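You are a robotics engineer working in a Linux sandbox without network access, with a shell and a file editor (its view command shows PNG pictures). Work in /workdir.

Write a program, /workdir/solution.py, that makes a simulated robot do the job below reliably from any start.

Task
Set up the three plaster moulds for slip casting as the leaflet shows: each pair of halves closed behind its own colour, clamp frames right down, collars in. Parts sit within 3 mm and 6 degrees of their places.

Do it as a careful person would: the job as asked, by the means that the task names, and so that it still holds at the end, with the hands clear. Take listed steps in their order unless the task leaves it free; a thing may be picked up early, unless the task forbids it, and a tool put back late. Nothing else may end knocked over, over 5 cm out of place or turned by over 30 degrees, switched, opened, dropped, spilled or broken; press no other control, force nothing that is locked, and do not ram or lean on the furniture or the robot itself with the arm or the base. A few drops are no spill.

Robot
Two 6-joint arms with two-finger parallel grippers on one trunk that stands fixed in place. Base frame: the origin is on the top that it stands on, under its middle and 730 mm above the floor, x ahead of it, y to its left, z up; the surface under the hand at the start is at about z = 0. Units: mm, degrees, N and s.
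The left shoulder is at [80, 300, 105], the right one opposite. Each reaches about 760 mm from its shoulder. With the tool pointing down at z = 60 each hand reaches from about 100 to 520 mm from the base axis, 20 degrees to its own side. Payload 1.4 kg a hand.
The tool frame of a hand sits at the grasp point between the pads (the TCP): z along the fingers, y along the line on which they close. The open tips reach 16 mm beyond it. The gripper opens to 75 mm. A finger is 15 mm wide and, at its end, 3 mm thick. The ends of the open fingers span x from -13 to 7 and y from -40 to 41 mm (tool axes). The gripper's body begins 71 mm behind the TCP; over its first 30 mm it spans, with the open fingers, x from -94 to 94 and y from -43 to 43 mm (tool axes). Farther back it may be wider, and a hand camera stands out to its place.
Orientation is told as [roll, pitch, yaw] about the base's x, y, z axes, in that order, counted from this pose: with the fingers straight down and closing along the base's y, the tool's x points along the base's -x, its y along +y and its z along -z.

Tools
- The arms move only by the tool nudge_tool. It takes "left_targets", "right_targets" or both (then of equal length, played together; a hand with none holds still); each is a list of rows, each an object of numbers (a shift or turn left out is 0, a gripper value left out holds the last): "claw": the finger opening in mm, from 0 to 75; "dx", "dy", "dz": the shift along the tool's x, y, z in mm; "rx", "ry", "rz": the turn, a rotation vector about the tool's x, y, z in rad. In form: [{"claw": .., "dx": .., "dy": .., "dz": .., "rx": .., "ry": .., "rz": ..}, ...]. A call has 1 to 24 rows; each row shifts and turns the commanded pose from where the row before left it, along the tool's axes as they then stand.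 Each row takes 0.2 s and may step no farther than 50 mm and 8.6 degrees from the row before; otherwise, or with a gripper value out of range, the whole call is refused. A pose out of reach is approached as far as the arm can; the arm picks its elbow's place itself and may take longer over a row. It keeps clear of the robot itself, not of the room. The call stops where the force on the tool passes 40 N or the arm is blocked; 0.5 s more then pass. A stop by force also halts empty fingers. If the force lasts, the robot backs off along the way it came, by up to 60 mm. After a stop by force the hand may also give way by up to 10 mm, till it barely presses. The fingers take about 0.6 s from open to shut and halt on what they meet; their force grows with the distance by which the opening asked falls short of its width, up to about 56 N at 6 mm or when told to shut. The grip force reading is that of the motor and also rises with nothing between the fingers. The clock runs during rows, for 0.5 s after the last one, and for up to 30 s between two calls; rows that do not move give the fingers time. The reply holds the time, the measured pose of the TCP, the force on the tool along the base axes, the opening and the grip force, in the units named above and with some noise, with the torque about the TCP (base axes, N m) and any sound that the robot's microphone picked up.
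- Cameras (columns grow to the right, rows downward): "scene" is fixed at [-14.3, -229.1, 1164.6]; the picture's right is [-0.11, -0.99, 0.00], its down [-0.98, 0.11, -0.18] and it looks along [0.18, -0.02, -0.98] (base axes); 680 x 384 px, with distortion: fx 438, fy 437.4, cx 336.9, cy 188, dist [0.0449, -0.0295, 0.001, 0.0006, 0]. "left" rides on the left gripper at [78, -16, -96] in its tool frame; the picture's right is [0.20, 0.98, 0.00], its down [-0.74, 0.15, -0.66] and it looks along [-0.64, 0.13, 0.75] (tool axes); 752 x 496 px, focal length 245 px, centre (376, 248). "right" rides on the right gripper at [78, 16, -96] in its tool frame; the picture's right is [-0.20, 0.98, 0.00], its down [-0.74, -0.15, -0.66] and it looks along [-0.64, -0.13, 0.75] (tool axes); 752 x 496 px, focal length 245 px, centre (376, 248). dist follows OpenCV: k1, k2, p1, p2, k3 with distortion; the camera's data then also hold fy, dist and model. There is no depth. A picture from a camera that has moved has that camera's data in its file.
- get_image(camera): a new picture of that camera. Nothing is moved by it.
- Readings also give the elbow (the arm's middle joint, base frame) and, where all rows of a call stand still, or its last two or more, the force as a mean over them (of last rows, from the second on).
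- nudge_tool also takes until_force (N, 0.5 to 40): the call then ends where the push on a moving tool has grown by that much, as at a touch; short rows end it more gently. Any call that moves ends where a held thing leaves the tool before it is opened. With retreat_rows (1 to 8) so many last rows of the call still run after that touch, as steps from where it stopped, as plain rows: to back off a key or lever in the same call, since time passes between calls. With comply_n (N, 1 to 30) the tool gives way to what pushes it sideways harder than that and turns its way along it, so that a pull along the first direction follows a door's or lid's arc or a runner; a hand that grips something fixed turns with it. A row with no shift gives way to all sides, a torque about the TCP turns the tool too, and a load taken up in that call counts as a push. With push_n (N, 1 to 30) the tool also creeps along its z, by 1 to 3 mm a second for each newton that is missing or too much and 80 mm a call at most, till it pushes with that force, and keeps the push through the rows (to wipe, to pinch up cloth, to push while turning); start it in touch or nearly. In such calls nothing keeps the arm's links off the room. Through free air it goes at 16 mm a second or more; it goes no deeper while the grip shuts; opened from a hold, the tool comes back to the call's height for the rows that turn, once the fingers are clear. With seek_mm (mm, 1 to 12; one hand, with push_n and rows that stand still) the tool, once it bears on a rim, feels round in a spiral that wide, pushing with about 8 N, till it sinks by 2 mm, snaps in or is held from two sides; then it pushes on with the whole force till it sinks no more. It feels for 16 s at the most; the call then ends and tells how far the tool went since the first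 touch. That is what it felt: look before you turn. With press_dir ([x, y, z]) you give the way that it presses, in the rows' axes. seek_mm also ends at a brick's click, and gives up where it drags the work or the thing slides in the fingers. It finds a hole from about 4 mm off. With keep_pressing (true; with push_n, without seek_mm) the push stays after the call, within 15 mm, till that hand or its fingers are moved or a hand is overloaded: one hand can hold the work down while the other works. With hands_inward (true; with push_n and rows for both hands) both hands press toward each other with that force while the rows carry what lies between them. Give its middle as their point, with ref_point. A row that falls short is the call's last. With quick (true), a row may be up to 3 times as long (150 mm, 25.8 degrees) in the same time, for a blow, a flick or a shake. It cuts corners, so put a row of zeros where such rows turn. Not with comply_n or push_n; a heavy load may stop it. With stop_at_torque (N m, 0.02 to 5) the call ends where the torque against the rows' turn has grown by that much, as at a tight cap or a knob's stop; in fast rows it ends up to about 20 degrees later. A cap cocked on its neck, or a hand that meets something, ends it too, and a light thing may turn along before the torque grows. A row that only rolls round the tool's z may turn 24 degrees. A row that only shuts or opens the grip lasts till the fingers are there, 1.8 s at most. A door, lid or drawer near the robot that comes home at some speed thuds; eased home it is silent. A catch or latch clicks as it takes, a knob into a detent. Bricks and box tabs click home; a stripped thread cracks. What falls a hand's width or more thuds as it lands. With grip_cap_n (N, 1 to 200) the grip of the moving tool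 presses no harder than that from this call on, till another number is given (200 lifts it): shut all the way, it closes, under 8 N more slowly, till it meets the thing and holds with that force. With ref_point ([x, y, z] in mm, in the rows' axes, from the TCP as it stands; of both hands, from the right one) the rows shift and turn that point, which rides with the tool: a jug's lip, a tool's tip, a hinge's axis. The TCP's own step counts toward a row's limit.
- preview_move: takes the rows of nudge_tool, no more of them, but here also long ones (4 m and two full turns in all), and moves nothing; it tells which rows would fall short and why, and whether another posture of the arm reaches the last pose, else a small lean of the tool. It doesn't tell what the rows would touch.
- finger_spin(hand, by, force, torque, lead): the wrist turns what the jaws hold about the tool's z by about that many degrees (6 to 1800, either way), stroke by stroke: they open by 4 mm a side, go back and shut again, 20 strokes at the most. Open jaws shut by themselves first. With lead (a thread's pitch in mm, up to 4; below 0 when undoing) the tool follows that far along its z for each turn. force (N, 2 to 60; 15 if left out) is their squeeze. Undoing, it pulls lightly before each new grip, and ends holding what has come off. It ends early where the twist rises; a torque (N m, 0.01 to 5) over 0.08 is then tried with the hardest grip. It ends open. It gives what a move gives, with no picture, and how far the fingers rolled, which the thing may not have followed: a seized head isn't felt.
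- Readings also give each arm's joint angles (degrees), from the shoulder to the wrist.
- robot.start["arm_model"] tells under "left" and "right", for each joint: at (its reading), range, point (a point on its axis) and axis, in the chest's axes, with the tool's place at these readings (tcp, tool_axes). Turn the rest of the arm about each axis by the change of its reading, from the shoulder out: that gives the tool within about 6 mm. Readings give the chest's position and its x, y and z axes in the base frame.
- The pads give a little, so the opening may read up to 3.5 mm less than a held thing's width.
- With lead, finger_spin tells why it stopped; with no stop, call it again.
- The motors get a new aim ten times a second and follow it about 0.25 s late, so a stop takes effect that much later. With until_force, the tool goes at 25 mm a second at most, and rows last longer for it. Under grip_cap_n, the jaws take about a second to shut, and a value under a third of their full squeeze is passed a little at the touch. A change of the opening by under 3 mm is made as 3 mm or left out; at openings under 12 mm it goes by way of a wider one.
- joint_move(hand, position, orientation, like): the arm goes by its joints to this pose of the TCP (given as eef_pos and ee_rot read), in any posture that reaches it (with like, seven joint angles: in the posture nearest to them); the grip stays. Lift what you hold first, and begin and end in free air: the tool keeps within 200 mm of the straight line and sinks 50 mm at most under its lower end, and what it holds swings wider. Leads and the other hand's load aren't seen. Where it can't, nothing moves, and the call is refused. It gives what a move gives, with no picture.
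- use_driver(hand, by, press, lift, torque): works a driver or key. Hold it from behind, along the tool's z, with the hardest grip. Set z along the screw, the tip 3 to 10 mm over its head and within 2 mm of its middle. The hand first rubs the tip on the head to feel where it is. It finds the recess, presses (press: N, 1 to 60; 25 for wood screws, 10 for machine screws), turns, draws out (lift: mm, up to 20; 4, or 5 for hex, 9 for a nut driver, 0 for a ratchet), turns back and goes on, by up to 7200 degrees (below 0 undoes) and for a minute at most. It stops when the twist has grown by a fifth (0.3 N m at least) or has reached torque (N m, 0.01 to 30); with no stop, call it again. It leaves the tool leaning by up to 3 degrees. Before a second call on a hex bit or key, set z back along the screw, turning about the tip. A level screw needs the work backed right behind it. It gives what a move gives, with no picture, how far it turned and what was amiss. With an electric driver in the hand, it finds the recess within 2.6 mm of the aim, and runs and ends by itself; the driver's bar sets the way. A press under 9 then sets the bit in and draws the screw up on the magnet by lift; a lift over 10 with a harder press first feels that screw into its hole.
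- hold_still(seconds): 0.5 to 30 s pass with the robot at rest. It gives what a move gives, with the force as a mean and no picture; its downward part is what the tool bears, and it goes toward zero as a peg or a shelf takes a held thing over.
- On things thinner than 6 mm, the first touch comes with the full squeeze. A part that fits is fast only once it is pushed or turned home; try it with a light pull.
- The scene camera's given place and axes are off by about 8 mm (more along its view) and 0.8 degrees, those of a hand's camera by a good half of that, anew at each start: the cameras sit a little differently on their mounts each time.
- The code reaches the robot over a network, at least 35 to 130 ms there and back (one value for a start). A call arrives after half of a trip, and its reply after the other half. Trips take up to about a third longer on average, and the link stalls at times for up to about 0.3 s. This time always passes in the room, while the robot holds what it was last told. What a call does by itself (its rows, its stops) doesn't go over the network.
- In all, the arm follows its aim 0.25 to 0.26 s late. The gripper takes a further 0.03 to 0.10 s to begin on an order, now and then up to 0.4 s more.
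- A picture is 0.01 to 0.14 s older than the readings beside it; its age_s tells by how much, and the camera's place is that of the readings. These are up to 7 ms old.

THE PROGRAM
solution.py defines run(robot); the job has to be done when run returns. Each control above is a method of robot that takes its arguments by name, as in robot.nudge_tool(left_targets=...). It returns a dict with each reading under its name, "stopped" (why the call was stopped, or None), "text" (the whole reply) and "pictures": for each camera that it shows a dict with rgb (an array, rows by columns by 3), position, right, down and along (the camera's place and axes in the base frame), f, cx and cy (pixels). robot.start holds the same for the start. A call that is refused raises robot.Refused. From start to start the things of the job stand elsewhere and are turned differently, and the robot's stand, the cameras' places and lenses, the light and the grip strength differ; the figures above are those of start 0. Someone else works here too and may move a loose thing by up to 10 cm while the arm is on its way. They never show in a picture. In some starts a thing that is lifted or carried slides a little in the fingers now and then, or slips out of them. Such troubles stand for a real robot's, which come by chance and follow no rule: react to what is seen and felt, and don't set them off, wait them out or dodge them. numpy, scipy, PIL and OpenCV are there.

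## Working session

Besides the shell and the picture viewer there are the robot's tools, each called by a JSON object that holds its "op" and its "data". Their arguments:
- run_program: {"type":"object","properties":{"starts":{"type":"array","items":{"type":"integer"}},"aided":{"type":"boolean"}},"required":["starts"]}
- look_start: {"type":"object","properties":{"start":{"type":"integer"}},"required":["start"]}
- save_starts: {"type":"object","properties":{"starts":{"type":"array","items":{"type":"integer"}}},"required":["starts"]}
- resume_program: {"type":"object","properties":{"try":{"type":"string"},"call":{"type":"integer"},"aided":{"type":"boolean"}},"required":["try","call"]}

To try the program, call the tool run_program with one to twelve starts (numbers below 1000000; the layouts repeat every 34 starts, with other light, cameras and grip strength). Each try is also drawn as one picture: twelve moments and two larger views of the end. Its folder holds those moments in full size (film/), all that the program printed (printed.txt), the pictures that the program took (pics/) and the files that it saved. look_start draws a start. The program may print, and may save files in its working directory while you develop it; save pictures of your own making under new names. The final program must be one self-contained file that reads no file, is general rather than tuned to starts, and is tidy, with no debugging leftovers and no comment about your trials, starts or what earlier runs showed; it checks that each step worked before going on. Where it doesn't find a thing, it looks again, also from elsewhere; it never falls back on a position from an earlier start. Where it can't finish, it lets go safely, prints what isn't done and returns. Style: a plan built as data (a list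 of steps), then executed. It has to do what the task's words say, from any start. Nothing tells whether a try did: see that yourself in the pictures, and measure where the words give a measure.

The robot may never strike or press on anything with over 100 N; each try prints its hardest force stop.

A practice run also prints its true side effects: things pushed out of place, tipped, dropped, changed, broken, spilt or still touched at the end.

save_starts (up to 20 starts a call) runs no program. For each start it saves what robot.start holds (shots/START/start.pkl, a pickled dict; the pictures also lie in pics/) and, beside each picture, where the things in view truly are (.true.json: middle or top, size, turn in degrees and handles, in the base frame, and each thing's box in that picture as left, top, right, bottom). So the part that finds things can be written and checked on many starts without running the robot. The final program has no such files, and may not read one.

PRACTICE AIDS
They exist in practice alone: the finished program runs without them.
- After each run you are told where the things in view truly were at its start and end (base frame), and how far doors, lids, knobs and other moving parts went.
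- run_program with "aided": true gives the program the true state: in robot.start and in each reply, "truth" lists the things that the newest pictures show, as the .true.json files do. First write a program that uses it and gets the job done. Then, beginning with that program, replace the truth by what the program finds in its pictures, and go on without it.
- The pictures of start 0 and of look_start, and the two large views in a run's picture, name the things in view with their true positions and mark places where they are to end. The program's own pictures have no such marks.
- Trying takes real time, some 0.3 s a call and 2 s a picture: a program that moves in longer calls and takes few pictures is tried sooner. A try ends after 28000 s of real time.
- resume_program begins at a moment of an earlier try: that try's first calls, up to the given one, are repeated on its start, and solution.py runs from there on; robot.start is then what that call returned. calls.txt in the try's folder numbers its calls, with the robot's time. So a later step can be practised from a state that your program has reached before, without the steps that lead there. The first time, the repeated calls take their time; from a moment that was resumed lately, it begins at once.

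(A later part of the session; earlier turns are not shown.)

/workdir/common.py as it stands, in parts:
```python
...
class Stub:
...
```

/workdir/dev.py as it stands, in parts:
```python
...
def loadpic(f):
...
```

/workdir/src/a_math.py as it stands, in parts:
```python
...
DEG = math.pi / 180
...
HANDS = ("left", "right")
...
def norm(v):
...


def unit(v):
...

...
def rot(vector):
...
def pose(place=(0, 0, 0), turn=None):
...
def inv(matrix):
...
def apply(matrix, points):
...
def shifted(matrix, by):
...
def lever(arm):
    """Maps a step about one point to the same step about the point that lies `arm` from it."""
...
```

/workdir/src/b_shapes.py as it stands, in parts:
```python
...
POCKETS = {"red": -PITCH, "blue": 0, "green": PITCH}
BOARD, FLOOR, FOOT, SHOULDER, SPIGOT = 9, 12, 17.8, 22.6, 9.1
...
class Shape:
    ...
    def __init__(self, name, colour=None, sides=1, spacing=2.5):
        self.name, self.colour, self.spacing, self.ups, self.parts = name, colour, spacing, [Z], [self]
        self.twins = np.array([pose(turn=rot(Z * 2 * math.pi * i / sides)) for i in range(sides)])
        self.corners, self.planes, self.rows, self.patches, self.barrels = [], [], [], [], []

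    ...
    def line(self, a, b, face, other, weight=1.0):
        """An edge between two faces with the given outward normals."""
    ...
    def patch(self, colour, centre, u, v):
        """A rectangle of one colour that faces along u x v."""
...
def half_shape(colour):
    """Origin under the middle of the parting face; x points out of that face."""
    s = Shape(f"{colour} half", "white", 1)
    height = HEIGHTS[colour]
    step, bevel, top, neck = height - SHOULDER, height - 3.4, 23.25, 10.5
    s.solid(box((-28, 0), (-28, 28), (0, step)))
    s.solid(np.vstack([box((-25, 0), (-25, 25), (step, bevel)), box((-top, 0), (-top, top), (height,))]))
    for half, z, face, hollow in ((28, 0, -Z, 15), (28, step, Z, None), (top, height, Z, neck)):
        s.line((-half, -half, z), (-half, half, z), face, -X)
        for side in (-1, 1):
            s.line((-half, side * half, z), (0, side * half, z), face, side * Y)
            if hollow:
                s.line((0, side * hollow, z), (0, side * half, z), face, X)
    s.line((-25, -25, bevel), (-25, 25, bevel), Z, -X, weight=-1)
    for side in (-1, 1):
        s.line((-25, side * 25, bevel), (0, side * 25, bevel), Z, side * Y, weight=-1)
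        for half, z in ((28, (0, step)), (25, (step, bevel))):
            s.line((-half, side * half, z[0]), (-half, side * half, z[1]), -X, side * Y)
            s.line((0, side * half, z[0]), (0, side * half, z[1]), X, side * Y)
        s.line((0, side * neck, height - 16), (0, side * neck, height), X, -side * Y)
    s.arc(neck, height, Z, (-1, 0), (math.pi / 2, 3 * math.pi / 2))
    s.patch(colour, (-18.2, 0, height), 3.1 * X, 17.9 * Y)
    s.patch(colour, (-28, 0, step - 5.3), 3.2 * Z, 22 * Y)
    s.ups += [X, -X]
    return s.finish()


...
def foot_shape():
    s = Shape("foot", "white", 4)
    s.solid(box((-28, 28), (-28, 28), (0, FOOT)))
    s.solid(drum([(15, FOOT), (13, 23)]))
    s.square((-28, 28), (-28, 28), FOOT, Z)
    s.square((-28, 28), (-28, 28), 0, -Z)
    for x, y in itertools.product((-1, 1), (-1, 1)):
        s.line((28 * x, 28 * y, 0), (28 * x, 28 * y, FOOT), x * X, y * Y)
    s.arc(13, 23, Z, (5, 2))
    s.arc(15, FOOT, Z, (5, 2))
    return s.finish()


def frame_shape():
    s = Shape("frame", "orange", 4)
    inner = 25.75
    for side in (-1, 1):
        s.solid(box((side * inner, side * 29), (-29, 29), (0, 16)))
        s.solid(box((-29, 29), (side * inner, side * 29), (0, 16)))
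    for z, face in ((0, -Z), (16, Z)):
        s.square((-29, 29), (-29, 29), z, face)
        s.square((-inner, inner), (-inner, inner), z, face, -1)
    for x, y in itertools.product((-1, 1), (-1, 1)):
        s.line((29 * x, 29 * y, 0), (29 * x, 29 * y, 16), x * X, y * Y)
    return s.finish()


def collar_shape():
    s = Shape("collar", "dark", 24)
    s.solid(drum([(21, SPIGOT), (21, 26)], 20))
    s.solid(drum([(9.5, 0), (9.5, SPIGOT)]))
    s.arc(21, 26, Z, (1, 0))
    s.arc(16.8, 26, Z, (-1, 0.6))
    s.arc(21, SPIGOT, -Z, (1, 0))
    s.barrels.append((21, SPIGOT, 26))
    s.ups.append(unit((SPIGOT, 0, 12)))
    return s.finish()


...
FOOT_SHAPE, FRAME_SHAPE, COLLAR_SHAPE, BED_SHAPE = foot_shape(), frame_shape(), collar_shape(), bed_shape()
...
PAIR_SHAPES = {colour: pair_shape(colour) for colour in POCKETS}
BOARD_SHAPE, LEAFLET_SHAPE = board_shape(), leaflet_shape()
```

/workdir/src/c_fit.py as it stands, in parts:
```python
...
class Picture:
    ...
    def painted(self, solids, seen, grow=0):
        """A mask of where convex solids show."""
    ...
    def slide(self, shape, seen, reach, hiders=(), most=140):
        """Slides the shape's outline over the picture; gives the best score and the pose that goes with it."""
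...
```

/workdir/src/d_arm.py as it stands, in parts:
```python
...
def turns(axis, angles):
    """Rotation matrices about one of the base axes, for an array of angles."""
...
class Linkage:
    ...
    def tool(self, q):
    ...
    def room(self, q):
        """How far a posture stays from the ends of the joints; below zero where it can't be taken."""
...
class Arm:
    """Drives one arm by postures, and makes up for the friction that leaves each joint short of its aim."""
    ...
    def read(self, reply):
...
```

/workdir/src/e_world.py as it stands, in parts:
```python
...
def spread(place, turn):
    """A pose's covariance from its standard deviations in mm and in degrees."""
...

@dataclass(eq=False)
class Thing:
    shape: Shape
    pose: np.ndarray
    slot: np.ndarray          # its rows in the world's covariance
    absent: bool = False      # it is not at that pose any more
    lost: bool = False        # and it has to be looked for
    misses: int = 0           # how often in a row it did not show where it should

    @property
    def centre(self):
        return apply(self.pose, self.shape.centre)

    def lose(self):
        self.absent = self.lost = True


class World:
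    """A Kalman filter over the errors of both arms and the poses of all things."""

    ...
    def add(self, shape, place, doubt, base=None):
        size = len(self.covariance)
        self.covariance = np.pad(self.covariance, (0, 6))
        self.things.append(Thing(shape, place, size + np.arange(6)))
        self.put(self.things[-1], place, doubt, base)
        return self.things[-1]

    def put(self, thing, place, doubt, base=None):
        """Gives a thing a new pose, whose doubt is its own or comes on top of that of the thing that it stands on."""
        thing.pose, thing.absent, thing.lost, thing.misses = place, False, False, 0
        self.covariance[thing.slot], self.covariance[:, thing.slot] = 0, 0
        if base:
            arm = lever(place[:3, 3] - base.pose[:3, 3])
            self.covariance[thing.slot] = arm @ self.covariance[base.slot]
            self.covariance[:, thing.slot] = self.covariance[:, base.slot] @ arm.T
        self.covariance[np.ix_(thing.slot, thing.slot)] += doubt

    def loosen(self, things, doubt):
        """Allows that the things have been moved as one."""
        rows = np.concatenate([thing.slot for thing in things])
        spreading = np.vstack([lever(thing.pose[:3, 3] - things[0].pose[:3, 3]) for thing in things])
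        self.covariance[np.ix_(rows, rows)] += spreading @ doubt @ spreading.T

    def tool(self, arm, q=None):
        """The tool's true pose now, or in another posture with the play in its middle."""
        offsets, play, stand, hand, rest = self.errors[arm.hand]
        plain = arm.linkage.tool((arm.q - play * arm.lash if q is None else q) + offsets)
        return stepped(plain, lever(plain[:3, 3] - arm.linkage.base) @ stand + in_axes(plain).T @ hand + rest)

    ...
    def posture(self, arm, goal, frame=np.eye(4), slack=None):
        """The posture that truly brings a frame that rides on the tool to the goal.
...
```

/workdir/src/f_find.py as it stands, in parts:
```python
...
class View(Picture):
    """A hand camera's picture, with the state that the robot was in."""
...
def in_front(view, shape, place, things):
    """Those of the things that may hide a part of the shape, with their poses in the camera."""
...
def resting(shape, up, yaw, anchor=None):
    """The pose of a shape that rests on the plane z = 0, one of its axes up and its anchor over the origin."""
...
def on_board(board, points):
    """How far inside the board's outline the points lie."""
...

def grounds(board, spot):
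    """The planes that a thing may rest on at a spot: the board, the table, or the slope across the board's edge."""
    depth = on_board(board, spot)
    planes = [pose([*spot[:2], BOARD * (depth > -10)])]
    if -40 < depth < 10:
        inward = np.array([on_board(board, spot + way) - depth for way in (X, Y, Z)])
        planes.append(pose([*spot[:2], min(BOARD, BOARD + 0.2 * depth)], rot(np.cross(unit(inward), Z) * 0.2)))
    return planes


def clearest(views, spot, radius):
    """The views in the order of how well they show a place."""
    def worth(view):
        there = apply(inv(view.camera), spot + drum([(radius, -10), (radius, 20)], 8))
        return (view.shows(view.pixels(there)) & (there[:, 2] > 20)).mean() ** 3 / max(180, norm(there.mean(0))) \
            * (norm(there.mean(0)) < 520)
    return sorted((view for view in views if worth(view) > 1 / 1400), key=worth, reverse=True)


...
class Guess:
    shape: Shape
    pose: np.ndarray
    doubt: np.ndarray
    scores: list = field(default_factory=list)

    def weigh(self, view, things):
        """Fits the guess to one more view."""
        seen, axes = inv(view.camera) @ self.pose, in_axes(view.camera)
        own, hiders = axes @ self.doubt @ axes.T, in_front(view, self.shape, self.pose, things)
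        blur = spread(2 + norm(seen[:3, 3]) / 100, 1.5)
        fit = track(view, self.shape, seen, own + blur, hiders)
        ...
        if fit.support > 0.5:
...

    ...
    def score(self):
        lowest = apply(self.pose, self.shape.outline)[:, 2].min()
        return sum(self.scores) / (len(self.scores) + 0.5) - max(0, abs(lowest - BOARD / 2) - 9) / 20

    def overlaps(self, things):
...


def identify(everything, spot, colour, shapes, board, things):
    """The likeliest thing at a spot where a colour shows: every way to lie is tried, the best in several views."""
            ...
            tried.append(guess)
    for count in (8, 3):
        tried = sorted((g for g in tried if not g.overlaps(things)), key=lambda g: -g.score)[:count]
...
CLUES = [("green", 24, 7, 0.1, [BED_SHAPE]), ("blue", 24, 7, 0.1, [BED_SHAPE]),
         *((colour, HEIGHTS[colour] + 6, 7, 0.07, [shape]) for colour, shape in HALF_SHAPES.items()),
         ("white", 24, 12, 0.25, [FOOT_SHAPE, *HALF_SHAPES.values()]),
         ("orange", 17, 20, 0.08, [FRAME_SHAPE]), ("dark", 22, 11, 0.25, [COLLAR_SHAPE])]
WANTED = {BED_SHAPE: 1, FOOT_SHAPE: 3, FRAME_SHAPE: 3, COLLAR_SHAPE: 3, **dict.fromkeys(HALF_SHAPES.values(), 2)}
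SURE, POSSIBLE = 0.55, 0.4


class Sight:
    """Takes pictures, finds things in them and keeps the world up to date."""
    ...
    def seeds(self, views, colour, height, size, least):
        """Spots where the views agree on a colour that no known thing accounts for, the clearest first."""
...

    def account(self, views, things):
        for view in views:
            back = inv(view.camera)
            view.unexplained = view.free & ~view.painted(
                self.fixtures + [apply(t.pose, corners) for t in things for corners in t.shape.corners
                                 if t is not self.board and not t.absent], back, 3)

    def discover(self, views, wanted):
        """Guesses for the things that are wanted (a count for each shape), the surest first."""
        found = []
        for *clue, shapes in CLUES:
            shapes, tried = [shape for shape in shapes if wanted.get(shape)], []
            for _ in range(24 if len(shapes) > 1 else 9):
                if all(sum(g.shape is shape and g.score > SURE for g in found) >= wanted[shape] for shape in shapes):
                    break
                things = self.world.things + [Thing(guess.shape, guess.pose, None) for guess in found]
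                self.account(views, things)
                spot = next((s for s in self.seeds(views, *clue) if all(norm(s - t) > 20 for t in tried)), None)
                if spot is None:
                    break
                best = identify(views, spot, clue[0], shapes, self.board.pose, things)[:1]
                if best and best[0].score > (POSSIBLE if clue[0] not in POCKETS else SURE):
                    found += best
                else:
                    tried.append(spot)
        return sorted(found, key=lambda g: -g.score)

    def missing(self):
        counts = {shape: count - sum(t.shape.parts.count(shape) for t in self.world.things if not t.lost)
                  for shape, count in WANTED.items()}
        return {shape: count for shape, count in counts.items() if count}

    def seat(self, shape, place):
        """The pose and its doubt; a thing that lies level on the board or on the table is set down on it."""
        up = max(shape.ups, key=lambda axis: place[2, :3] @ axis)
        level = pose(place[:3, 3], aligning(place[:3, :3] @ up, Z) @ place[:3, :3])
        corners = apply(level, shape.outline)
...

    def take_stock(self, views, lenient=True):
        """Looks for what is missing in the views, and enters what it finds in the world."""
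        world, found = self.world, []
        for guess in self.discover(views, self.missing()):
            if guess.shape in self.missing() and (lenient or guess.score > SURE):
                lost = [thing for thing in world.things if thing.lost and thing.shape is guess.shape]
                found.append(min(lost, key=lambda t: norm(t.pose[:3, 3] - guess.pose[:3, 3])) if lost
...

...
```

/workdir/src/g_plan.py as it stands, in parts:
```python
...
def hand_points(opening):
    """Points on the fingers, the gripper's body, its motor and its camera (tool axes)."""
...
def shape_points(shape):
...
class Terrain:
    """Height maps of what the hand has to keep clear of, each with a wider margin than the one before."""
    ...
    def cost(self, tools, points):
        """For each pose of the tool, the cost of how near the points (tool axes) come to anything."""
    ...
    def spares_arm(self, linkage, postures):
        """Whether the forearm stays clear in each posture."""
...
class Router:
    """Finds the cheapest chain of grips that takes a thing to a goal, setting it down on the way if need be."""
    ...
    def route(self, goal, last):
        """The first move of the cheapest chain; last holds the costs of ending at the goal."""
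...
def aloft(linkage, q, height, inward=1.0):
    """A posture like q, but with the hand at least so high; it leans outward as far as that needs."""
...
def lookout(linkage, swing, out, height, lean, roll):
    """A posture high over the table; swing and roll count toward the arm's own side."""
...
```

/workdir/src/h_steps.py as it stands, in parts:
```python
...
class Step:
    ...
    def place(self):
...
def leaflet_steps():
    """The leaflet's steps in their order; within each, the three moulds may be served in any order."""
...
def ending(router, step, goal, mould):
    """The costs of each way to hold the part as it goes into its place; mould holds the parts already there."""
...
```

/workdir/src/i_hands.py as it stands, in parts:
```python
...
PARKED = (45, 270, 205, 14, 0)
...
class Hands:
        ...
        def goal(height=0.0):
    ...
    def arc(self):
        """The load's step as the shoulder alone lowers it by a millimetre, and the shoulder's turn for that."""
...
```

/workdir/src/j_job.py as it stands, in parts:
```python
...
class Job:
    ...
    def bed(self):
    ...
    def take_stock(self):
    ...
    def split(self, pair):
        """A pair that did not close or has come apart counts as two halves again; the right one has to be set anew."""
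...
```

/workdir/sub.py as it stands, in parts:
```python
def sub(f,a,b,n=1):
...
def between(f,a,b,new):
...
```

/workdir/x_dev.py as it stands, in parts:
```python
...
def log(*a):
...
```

```bash
cd /workdir; export OMP_NUM_THREADS=1 OPENBLAS_NUM_THREADS=1; cat > t_x.py <<'EOF'
exec(open('common.py').read())
r='runs/017_start115';d=pickle.load(open(r+'/log.pkl','rb'));st=d['start'];st['pictures']={h:loadpic(f'{r}/pics/000_{h}.png') for h in HANDS}
ARMS=[Arm(Stub(st),h) for h in HANDS];byname={x.name:x for x in [*WANTED,BOARD_SHAPE,LEAFLET_SHAPE,*PAIR_SHAPES.values()]}
sc=d['scenes'][0];W=World(ARMS);W.errors=sc['errors'];S=Sight(None,W)
for n,T in sc['things']: W.add(byname[n],T,spread(1,1))
S.board,S.leaflet=W.things[:2];S.cloth=sc['H'];bed=[t for t in W.things if t.shape is BED_SHAPE][0]
ST={(s.stage,s.colour):s for x in leaflet_steps() for s in x}
near=lambda p:min(W.things[2:],key=lambda t:norm(t.centre[:2]-p))
f=near((179,356));f.pose=bed.pose@ST['foot','green'].place
l=near((359,440));l.pose=bed.pose@ST['left half','green'].place
h=near((245,-280));V={v['n']:v for v in d['views']};h.pose=V[66]['camera']@V[66]['fits'][0][4]
step=ST['right half','green'];R=Router(S,h);goal=bed.pose@step.place;m=R.route(goal,ending(R,step,goal,[f,l]));print(m.arm.hand,m.cost,m.final,m.grip.pose)
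arm=ARMS[0];arm.q=V[67]['q'];ARMS[1].q=lookout(ARMS[1].linkage,*PARKED);h.absent=True
G=inv(m.grip.pose);q=W.posture(arm,shifted(goal@pose(-9*X)@pose(-2.4*X),22*Z),G);print(q/DEG,arm.q/DEG,arm.linkage.limits/DEG)
T=Terrain(S,(),ARMS[1]);points=np.vstack([hand_points(55),apply(G,shape_points(h.shape))]);linkage=arm.linkage;error=inv(arm.linkage.tool(arm.link)) @ W.tool(arm)
for height in (120,170,230):
    path=[aloft(linkage,x,height) for x in (arm.link,q)]+[q];knots=[arm.link,*path]
    P=np.vstack([np.linspace(a,b,2+int(np.abs(b-a).max()/(3*DEG))) for a,b in zip(knots,knots[1:])]);tools=linkage.tool(P)@error
    ends = np.minimum(*(np.linalg.norm(tools[:, :3, 3] - tools[i, :3, 3], axis=1) for i in (0, -1)));tools[:, 2, 3] -= np.clip(ends / 4 - 2, -2, 12)
    c=T.cost(tools,points);print(height,(linkage.room(P)>0).all(),T.spares_arm(linkage,P).all(),[(tools[i,:3,3].round().tolist(),c[i]) for i in np.flatnonzero(c>1)][:8])
EOF
python t_x.py
```

```text
left 5.932472402504568 True [[ -0.98   0.     0.17 -15.74]
 [  0.     1.     0.     0.  ]
 [ -0.17   0.    -0.98  37.25]
 [  0.     0.     0.     1.  ]]
[-56.25 -30.23 131.79  72.37  -5.19 -25.56] [-81.47  31.83  75.57  65.1    2.99  19.53] [[-173.  -88.    2.  -88.  -88. -118.]
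 [ 148.  118.  175.   88.   88.  118.]]
120 True True [([151.0, 111.0, 136.0], np.float64(3.0)), ([149.0, 124.0, 132.0], np.float64(inf)), ([146.0, 136.0, 128.0], np.float64(inf)), ([144.0, 148.0, 124.0], np.float64(inf)), ([141.0, 160.0, 122.0], np.float64(inf)), ([138.0, 171.0, 119.0], np.float64(inf)), ([134.0, 182.0, 114.0], np.float64(inf)), ([134.0, 182.0, 114.0], np.float64(inf))]
170 True True [([136.0, 180.0, 135.0], np.float64(inf)), ([136.0, 180.0, 126.0], np.float64(inf)), ([136.0, 180.0, 117.0], np.float64(inf)), ([135.0, 181.0, 107.0], np.float64(inf)), ([134.0, 182.0, 98.0], np.float64(inf))]
230 True True [([140.0, 173.0, 132.0], np.float64(inf)), ([139.0, 175.0, 121.0], np.float64(inf)), ([137.0, 178.0, 109.0], np.float64(inf)), ([134.0, 182.0, 98.0], np.float64(inf))]
```

```bash
cd /workdir; mkdir -p old/v3; cp src/*.py x_dev.py old/v3/; cat sub.py; cat > e1.py <<'EOF'
exec(open('sub.py').read())
# ---- shapes
sub('b','''        self.name, self.colour, self.spacing, self.ups, self.parts = name, colour, spacing, [Z], [self]
''','''        self.name, self.colour, self.spacing, self.parts = name, colour, spacing, [self]
        self.ups, self.tumbles = [Z], []      # the axes that may point up: as it is laid down, and after a fall
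''')
sub('b','''        return self


def half_shape''','''        return self

    def up(self, place):
        """The axis that points up once the thing has come to rest from a pose."""
        axes = np.vstack(np.array(self.ups + self.tumbles) @ self.twins[:, :3, :3])
        return axes[(axes @ place[2, :3]).argmax()]


def half_shape''')
sub('b','''    s.ups += [X, -X]
''','''    s.ups, s.tumbles = [Z, X, -X], [Y, -Y, -Z]
''')
sub('b','''    s.arc(15, FOOT, Z, (5, 2))
''','''    s.arc(15, FOOT, Z, (5, 2))
    s.tumbles = [X, -Z]
''')
sub('b','''        s.line((29 * x, 29 * y, 0), (29 * x, 29 * y, 16), x * X, y * Y)
''','''        s.line((29 * x, 29 * y, 0), (29 * x, 29 * y, 16), x * X, y * Y)
    s.tumbles = [X]
''')
sub('b','''    s.barrels.append((21, SPIGOT, 26))
    s.ups.append(unit((SPIGOT, 0, 12)))
''','''    s.arc(9.5, 0, -Z, (1, 0))
    s.barrels.append((21, SPIGOT, 26))
    s.ups, s.tumbles = [Z, unit((SPIGOT, 0, 12))], [X, -Z]
''')
# ---- world
sub('e','''    absent: bool = False      # it is not at that pose any more
''','''    base: object = None       # the thing that it rides on
    absent: bool = False      # it is not at that pose any more
''')
sub('e','''    def lose(self):
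        self.absent = self.lost = True
''','''    def lose(self):
        self.absent = self.lost = True

    def rides_on(self, other):
        return self.base is not None and (self.base is other or self.base.rides_on(other))
''')
sub('e','''        """Gives a thing a new pose, whose doubt is its own or comes on top of that of the thing that it stands on."""
        thing.pose, thing.absent, thing.lost, thing.misses = place, False, False, 0
''','''        """Gives a thing a new pose, whose doubt is its own or comes on top of that of the thing that it rides on."""
        thing.pose, thing.base, thing.absent, thing.lost, thing.misses = place, base, False, False, 0
''')
between('e','    def loosen(self','    def tool(self','''    def loosen(self, thing, doubt):
        """Allows that a thing has been moved, with all that rides on it."""
        things = [thing, *(other for other in self.things if other.rides_on(thing))]
        rows = np.concatenate([other.slot for other in things])
        spreading = np.vstack([lever(other.pose[:3, 3] - thing.pose[:3, 3]) for other in things])
        self.covariance[np.ix_(rows, rows)] += spreading @ doubt @ spreading.T

''')
EOF
python e1.py; sed -n '/def loosen/,/def tool/p' src/e_world.py; cat t_find.py
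```

```text
def sub(f,a,b,n=1):
    f='/workdir/src/'+[x for x in __import__('os').listdir('/workdir/src') if x.startswith(f)][0] if len(f)==1 else f
    s=open(f).read();assert s.count(a)>=1,(f,a);assert n!=1 or s.count(a)==1,(f,a,s.count(a));open(f,'w').write(s.replace(a,b))
def between(f,a,b,new):
    f='/workdir/src/'+[x for x in __import__('os').listdir('/workdir/src') if x.startswith(f)][0] if len(f)==1 else f
    s=open(f).read();assert s.count(a)==1,(f,a,s.count(a));i=s.index(a);j=s.index(b,i+1) if b else len(s);open(f,'w').write(s[:i]+new+s[j:])
    def loosen(self, thing, doubt):
        """Allows that a thing has been moved, with all that rides on it."""
        things = [thing, *(other for other in self.things if other.rides_on(thing))]
        rows = np.concatenate([other.slot for other in things])
        spreading = np.vstack([lever(other.pose[:3, 3] - thing.pose[:3, 3]) for other in things])
        self.covariance[np.ix_(rows, rows)] += spreading @ doubt @ spreading.T

    def tool(self, arm, q=None):
exec(open('t_board.py').read().split("if __name__")[0])
SH={'bed':'B','foot':'F','frame':'C','collar':'P','red half':'S','green half':'M','blue half':'T'}
def desc(shape,T):
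    c=apply(T,shape.centre);up=T[2,:3];return '%s(%d,%d,%d t%d)'%(SH.get(shape.name,shape.name),*c,angle(up,Z)/DEG)
def match(st,shape,T):
    c=apply(T,shape.centre);th=[t for t in truths(st) if mk(t['name']) not in(None,BOARD_SHAPE)]
    t=min(th,key=lambda t:norm(t['centre']-c))
    if norm(t['centre']-c)>40: return '?'
    ok=mk(t['name']) is shape and abs(t['tilt']-angle(T[2,:3],Z)/DEG)<8
    if ok and t['tilt']<20 and shape is not COLLAR_SHAPE: ok=min(norm(offset(tpose(t,shape)@w,T)[5:]) for w in shape.twins)<10*DEG
    return '' if ok else 'X'
if __name__=='__main__':
  for r in sorted(glob.glob('runs/009*'))[int(sys.argv[1])::2]:
    st=int(r.split('start')[1]);t0=time.time();arms,W,views=load_survey(r);S=Sight(None,W)
    for v in views: v.camera=W.camera(v)
    S.settle(views);t1=time.time();S.take_stock(views);H=S.clutter(views)
    print(st,'%.0f+%.0fs'%(t1-t0,time.time()-t1),[s.name for s in S.missing()],' '.join(desc(t.shape,t.pose)+match(st,t.shape,t.pose) for t in W.things[2:] if match(st,t.shape,t.pose)),H.max(),flush=True)
    pickle.dump(dict(things=[(t.shape.name,t.pose) for t in W.things],H=H,errors=W.errors),open(f'scenes/{st}.pkl','wb'))
```

```bash
cd /workdir; cat > e2.py <<'EOF'
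exec(open('sub.py').read())
sub('b','s.arc(9.5, 0, -Z, (1, 0))','s.arc(9.5, 0, -Z, (1, -3))')
between('f','def grounds(board, spot):','def clearest(','''def inward(board, spot):
    """The direction in which the board lies from its edge nearest to a spot."""
    return unit([on_board(board, spot + way) - on_board(board, spot) for way in (X, Y, Z)])


def grounds(board, spot):
    """The planes that a thing may rest on at a spot: the board, the table, or the slope across the board's edge."""
    depth = on_board(board, spot)
    planes = [pose([*spot[:2], BOARD * (depth > -10)])]
    if -40 < depth < 10:
        planes.append(pose([*spot[:2], min(BOARD, BOARD + 0.2 * depth)], rot(np.cross(inward(board, spot), Z) * 0.2)))
    return planes


def perches(things, spot, lift):
    """The planes, about so high, on which a fallen thing may lie on top of other things or lean against them."""
    near = [apply(t.pose, shape_points(t.shape)) for t in things if t.shape in PARTS and not t.absent]
    points = np.vstack([[(*spot[:2], 0)], *near])
    if points[np.linalg.norm(points[:, :2] - spot[:2], axis=1) < 45, 2].max() < max(14, lift):
        return []
    level = pose([*spot[:2], BOARD + max(6, lift)])
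    return [level] + [level @ pose(turn=rot(turns(2, yaw * DEG) @ X * 0.4)) for yaw in range(0, 360, 60)]


''')
sub('f','''    doubt: np.ndarray
    scores: list''','''    doubt: np.ndarray
    ground: float = 0.0       # the height of what it is taken to lie on
    scores: list''')
sub('f','''        return sum(self.scores) / (len(self.scores) + 0.5) - max(0, abs(lowest - BOARD / 2) - 9) / 20
''','''        misfit = max(0, -4.5 - lowest, lowest - 4.5 - max(BOARD, 1.3 * self.ground))
        return sum(self.scores) / (len(self.scores) + 0.5) - misfit / 20
''')
between('f','def identify(everything','    for count in (8, 3):','''def identify(everything, spot, planes, ways, things):
    """The likeliest things at a spot. Each way (a shape, its axis that is up, its point at the spot) is tried."""
    views, tried = clearest(everything, spot, 35), []
    large = ways[0][0] is BED_SHAPE
    doubt = spread((7, 7, 5), 3 if large else 6)
    for view in views[:2]:
        back, near, starts = inv(view.camera), in_front(view, FOOT_SHAPE, pose(spot), things), []
        reach = 4 + 26 * view.f / max(100, apply(back, spot)[2])
        for (shape, up, anchor), ground in itertools.product(ways, planes[:1] if large else planes):
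            span = 360 / len(shape.twins) if abs(up[2]) > 0.99 else 360
            tries = [view.slide(shape, back @ ground @ resting(shape, up, yaw * DEG, anchor), reach, near)
                     for yaw in np.arange(0, span, 4 if large else 12)]
            scores = np.array([score for score, _ in tries])
            peaks = np.flatnonzero((scores >= np.roll(scores, 1)) & (scores >= np.roll(scores, -1)))
            for rank, i in enumerate(peaks[np.argsort(-scores[peaks])][:3]):
                head_start = 0.1 * (rank == 0 and abs(up[2]) > 0.99)
                starts.append((scores[i] + head_start, Guess(shape, view.camera @ tries[i][1], doubt, ground[2, 3])))
        for _, guess in sorted(starts, key=lambda start: -start[0])[:16]:
            guess.weigh(view, things)
            tried.append(guess)
''')
sub('f','''SURE, POSSIBLE = 0.55, 0.4
''','''PARTS = [*WANTED, *PAIR_SHAPES.values()]
SURE, POSSIBLE = 0.55, 0.4
LIFTS = (0, 22, 45, 75)           # how high over the board a fallen thing is looked for


def ways_to_lie(shapes, colour, fallen):
    """What a blot of colour may be: a mark on an upright thing, or the thing itself in any of its resting poses."""
    ways = []
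    for shape in shapes:
        marks = [(shape, Z, corners.mean(0)) for name, corners, _ in shape.patches if name == colour]
        ways += marks[:1] or [(shape, up, None) for up in shape.ups + shape.tumbles * fallen]
    return ways
''')
between('f','    def account(self, views, things):','    def missing(self):','''    def account(self, views, things):
        """Masks what is known already; of the bed only its marks, since something may lie on it."""
        solids = [apply(thing.pose, corners) for thing in things if thing is not self.board and not thing.absent
                  for corners in ([patch[1] for patch in thing.shape.patches] if thing.shape is BED_SHAPE
                                  else thing.shape.corners)]
        for view in views:
            view.unexplained = view.free & ~view.painted(self.fixtures + solids, inv(view.camera), 3)

    def discover(self, views, wanted, fallen, thorough):
        """Guesses for the things that are wanted (a count for each shape), the surest first."""
        found = []
        for lift, (colour, height, size, least, shapes) in itertools.product([None, *LIFTS * thorough], CLUES):
            shapes, tried = [shape for shape in shapes if wanted.get(shape)], []
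            for _ in range(24 if len(shapes) > 1 else 9):
                if all(sum(g.shape is shape and g.score > SURE for g in found) >= wanted[shape] for shape in shapes):
                    break
                things = self.world.things + [Thing(g.shape, g.pose, None) for g in found if g.score > SURE or not fallen]
                self.account(views, things)
                spots = ((spot, grounds(self.board.pose, spot) if lift is None else perches(things, spot, lift))
                         for spot in self.seeds(views, colour, height + (lift or 0), size, least)
                         if all(norm(spot - other) > 20 for other in tried))
                spot, planes = next(((spot, planes) for spot, planes in spots if planes), (None, None))
                if spot is None:
                    break
                best = identify(views, spot, planes, ways_to_lie(shapes, colour, fallen), things)[:1]
                found += [guess for guess in best if guess.score > (SURE if colour in POCKETS else POSSIBLE)]
                if fallen or found[-1:] != best or not best:
                    tried.append(spot)
        return sorted(found, key=lambda g: -g.score)

''')
sub('f','''        up = max(shape.ups, key=lambda axis: place[2, :3] @ axis)
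''','''        up = shape.up(place)
''')
sub('f','''    def take_stock(self, views, lenient=True):
        """Looks for what is missing in the views, and enters what it finds in the world."""
        world, found = self.world, []
        for guess in self.discover(views, self.missing()):
            if guess.shape in self.missing() and (lenient or guess.score > SURE):
''','''    def take_stock(self, views, least=POSSIBLE, fallen=False):
        """Looks for what is missing in the views, and enters what it finds in the world."""
        world, found = self.world, []
        for guess in self.discover(views, self.missing(), fallen, fallen and len(views) > 2):
            if guess.shape in self.missing() and guess.score > least and not (fallen and guess.overlaps(found)):
''')
sub('f','''@dataclass
class Guess''','''@dataclass(eq=False)
class Guess''')
EOF
python e2.py; cat t_board.py | head -12
```

```text
exec(open('common.py').read())
import sys
ref=pickle.load(open('cams.pkl','rb'))
def load_survey(r):
    rb,pl=survey_run(r);arms={h:Arm(rb,h) for h in HANDS};W=World(list(arms.values()));views=[]
    for k in range(0,len(pl),2):
        for f,e in pl[k:k+2]: arms[e['hand']].reach(e['q'])
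        for f,e in pl[k:k+2]:
            a=arms[e['hand']];views.append(View(a,loadpic(f),[o for o in arms.values() if o is not a]));views[-1].file=f
    return arms,W,views
if __name__=='__main__':
  for r in sorted(glob.glob('runs/009*')):
```

```bash
cd /workdir; cat > e3.py <<'EOF'
exec(open('sub.py').read())
sub('f','''                best = identify(views, spot, planes, ways_to_lie(shapes, colour, fallen), things)[:1]
                found += [guess for guess in best if guess.score > (SURE if colour in POCKETS else POSSIBLE)]
                if fallen or found[-1:] != best or not best:
                    tried.append(spot)
''','''                best = [guess for guess in identify(views, spot, planes, ways_to_lie(shapes, colour, fallen), things)[:1]
                        if guess.score > (SURE if colour in POCKETS else POSSIBLE)]
                found += best
                if fallen or not best:
                    tried.append(spot)
''')
sub('f','for _ in range(24 if len(shapes) > 1 else 9):','for _ in range(2 if lift is not None else 24 if len(shapes) > 1 else 9):')
sub('f','def take_stock(self, views, least=POSSIBLE, fallen=False):','def take_stock(self, views, least=POSSIBLE, fallen=False, thorough=False):')
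sub('f','fallen, fallen and len(views) > 2):','fallen, thorough):')
EOF
python e3.py
cat >> common.py <<'EOF'
BYNAME={x.name:x for x in [*WANTED,BOARD_SHAPE,LEAFLET_SHAPE,*PAIR_SHAPES.values()]}
class Replay:
    def __init__(s,run):
        s.r=r=glob.glob(f'/workdir/runs/{run}*')[0];s.d=d=pickle.load(open(r+'/log.pkl','rb'));st=d['start'];st['pictures']={h:loadpic(f'{r}/pics/000_{h}.png') for h in HANDS}
        s.arms=[Arm(Stub(st),h) for h in HANDS];s.V={v['n']:v for v in d['views']}
        s.fs=[f for f in sorted(glob.glob(r+'/pics/*t.png'),key=lambda f:int(os.path.basename(f).split('_')[0])) if not os.path.basename(f).startswith('000')]
    def scene(s,k):
        sc=s.d['scenes'][k];W=World(s.arms);W.errors={h:e.copy() for h,e in sc['errors'].items()};S=Sight(None,W);W.covariance*=0.02
        for n,T in sc['things']: W.add(BYNAME[n],T,spread(1,1))
        S.board,S.leaflet=W.things[:2];S.cloth=sc['H'];return W,S
    def view(s,n,opening=75):
        v=s.V[n];a=s.arms[HANDS.index(v['hand'])];a.q,a.lash,a.opening=v['q'],v['lash'],opening;w=View(a,loadpic(s.fs[n]));w.camera=v['camera'];w.n=n;return w
def desc(shape,T): return '%s(%d,%d,%d up%s)'%(shape.name,*apply(T,shape.centre),T[2,:3].round(2))
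EOF
cat > t_x.py <<'EOF'
exec(open('common.py').read())
R=Replay('017_start102')
print([(i,len(s['things'])) for i,s in enumerate(R.d['scenes'])])
for ns in ([29,30],[37,38],[39,40],[41,42],[43,44]):
  for shape,p in ((FOOT_SHAPE,(177,-658)),):
    W,S=R.scene(0);t=min(W.things[2:],key=lambda t:norm(t.centre[:2]-p));t.lose()
    for o in W.things[2:]:
        if norm(o.centre[:2]-(391,-583))<20 or norm(o.centre[:2]-(316,-641))<20: o.lose()
    views=[R.view(n) for n in ns]
    for th in (False,True):
        t0=time.time();f=S.discover(views,S.missing(),True,th);print(ns,th,'%.0fs'%(time.time()-t0),[desc(g.shape,g.pose)+'%.2f'%g.score for g in f])
EOF
export OMP_NUM_THREADS=1 OPENBLAS_NUM_THREADS=1; python t_x.py; python vw.py 017_start102 29,30,37,38 full 2 raw
```

```text
[(0, 18), (1, 18), (2, 16), (3, 17), (4, 18)]
[29, 30] False 4s ['foot(390,-636,23 up[-0.01 -0.02  1.  ])0.67', 'green half(277,-672,24 up[-0.99 -0.11 -0.08])0.66', 'frame(439,-563,8 up[0. 0. 1.])0.64']
[29, 30] True 4s ['foot(390,-636,23 up[-0.01 -0.02  1.  ])0.67', 'green half(277,-672,24 up[-0.99 -0.11 -0.08])0.66', 'frame(439,-563,8 up[0. 0. 1.])0.64']
[37, 38] False 4s ['frame(435,-557,12 up[-0.01 -0.01  1.  ])0.80', 'foot(389,-636,23 up[-0.02 -0.    1.  ])0.63', 'green half(279,-677,19 up[-0.99 -0.12 -0.07])0.46']
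[37, 38] True 4s ['frame(435,-557,12 up[-0.01 -0.01  1.  ])0.80', 'foot(389,-636,23 up[-0.02 -0.    1.  ])0.63', 'green half(279,-677,19 up[-0.99 -0.12 -0.07])0.46']
[39, 40] False 3s []
[39, 40] True 21s []
[41, 42] False 6s ['green half(278,-677,22 up[-0.99 -0.13 -0.09])0.95', 'foot(389,-635,23 up[-0.   -0.01  1.  ])0.74']
[41, 42] True 9s ['green half(278,-677,22 up[-0.99 -0.13 -0.09])0.95', 'foot(389,-635,23 up[-0.   -0.01  1.  ])0.74']
[43, 44] False 4s ['foot(389,-635,24 up[-0.   -0.01  1.  ])0.71', 'green half(291,-677,27 up[-0. -0.  1.])0.61', 'frame(439,-550,6 up[ 0.05 -0.05  1.  ])0.47']
[43, 44] True 13s ['foot(389,-635,24 up[-0.   -0.01  1.  ])0.71', 'green half(291,-677,27 up[-0. -0.  1.])0.61', 'frame(439,-551,8 up[ 0.05 -0.05  1.  ])0.48', 'frame(439,-551,8 up[ 0.05 -0.06  1.  ])0.48', 'frame(439,-550,6 up[ 0.05 -0.05  1.  ])0.47']
```

View /workdir/v/a.png

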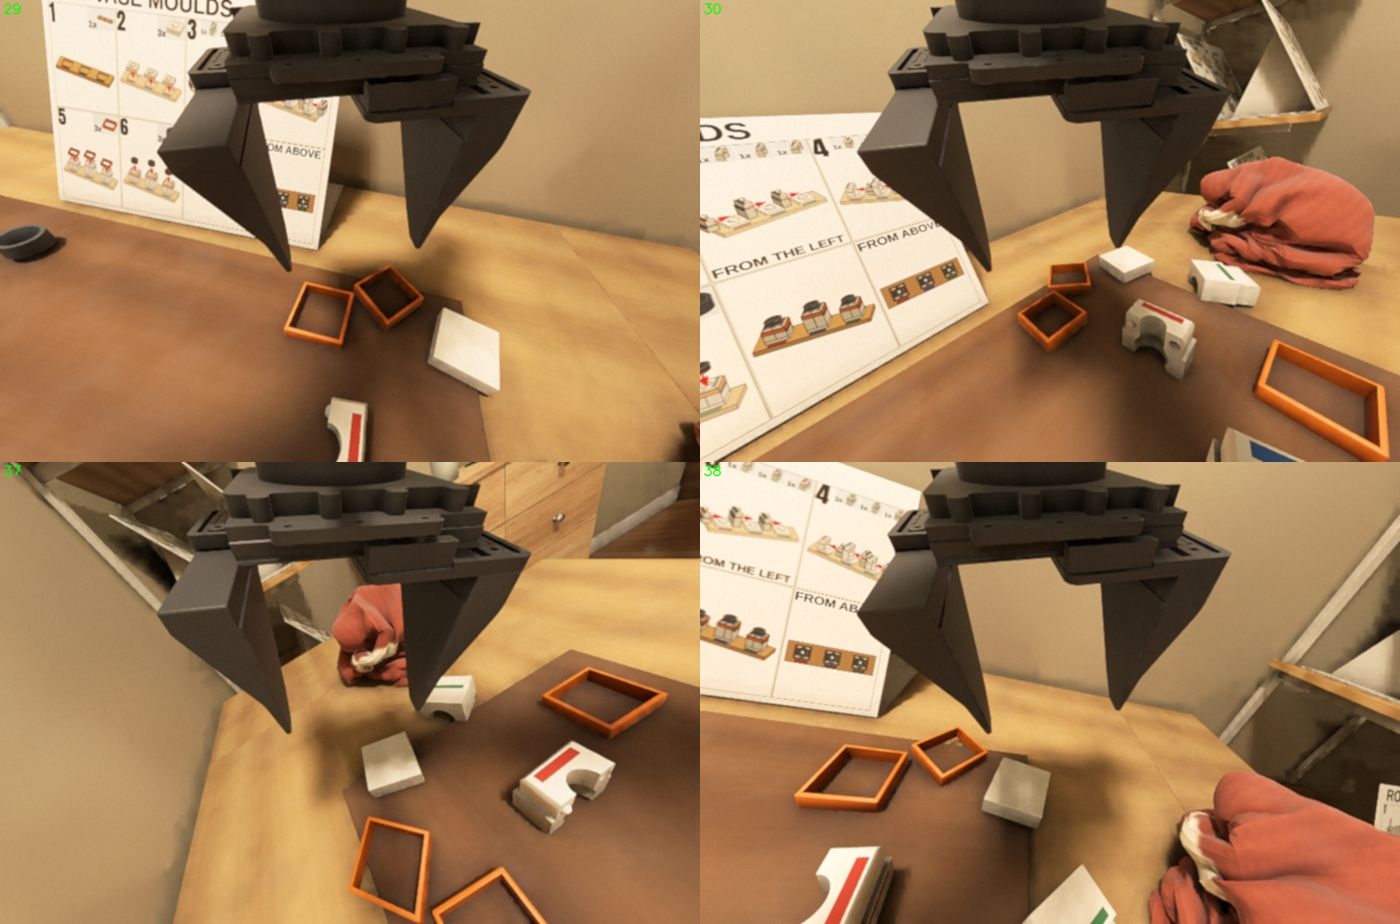

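```bash
cd /workdir && wc -l src/*.py
```

```text
    95 src/a_math.py
   230 src/b_shapes.py
   217 src/c_fit.py
   228 src/d_arm.py
   144 src/e_world.py
   417 src/f_find.py
   374 src/g_plan.py
    55 src/h_steps.py
   350 src/i_hands.py
   264 src/j_job.py
  2374 total
```

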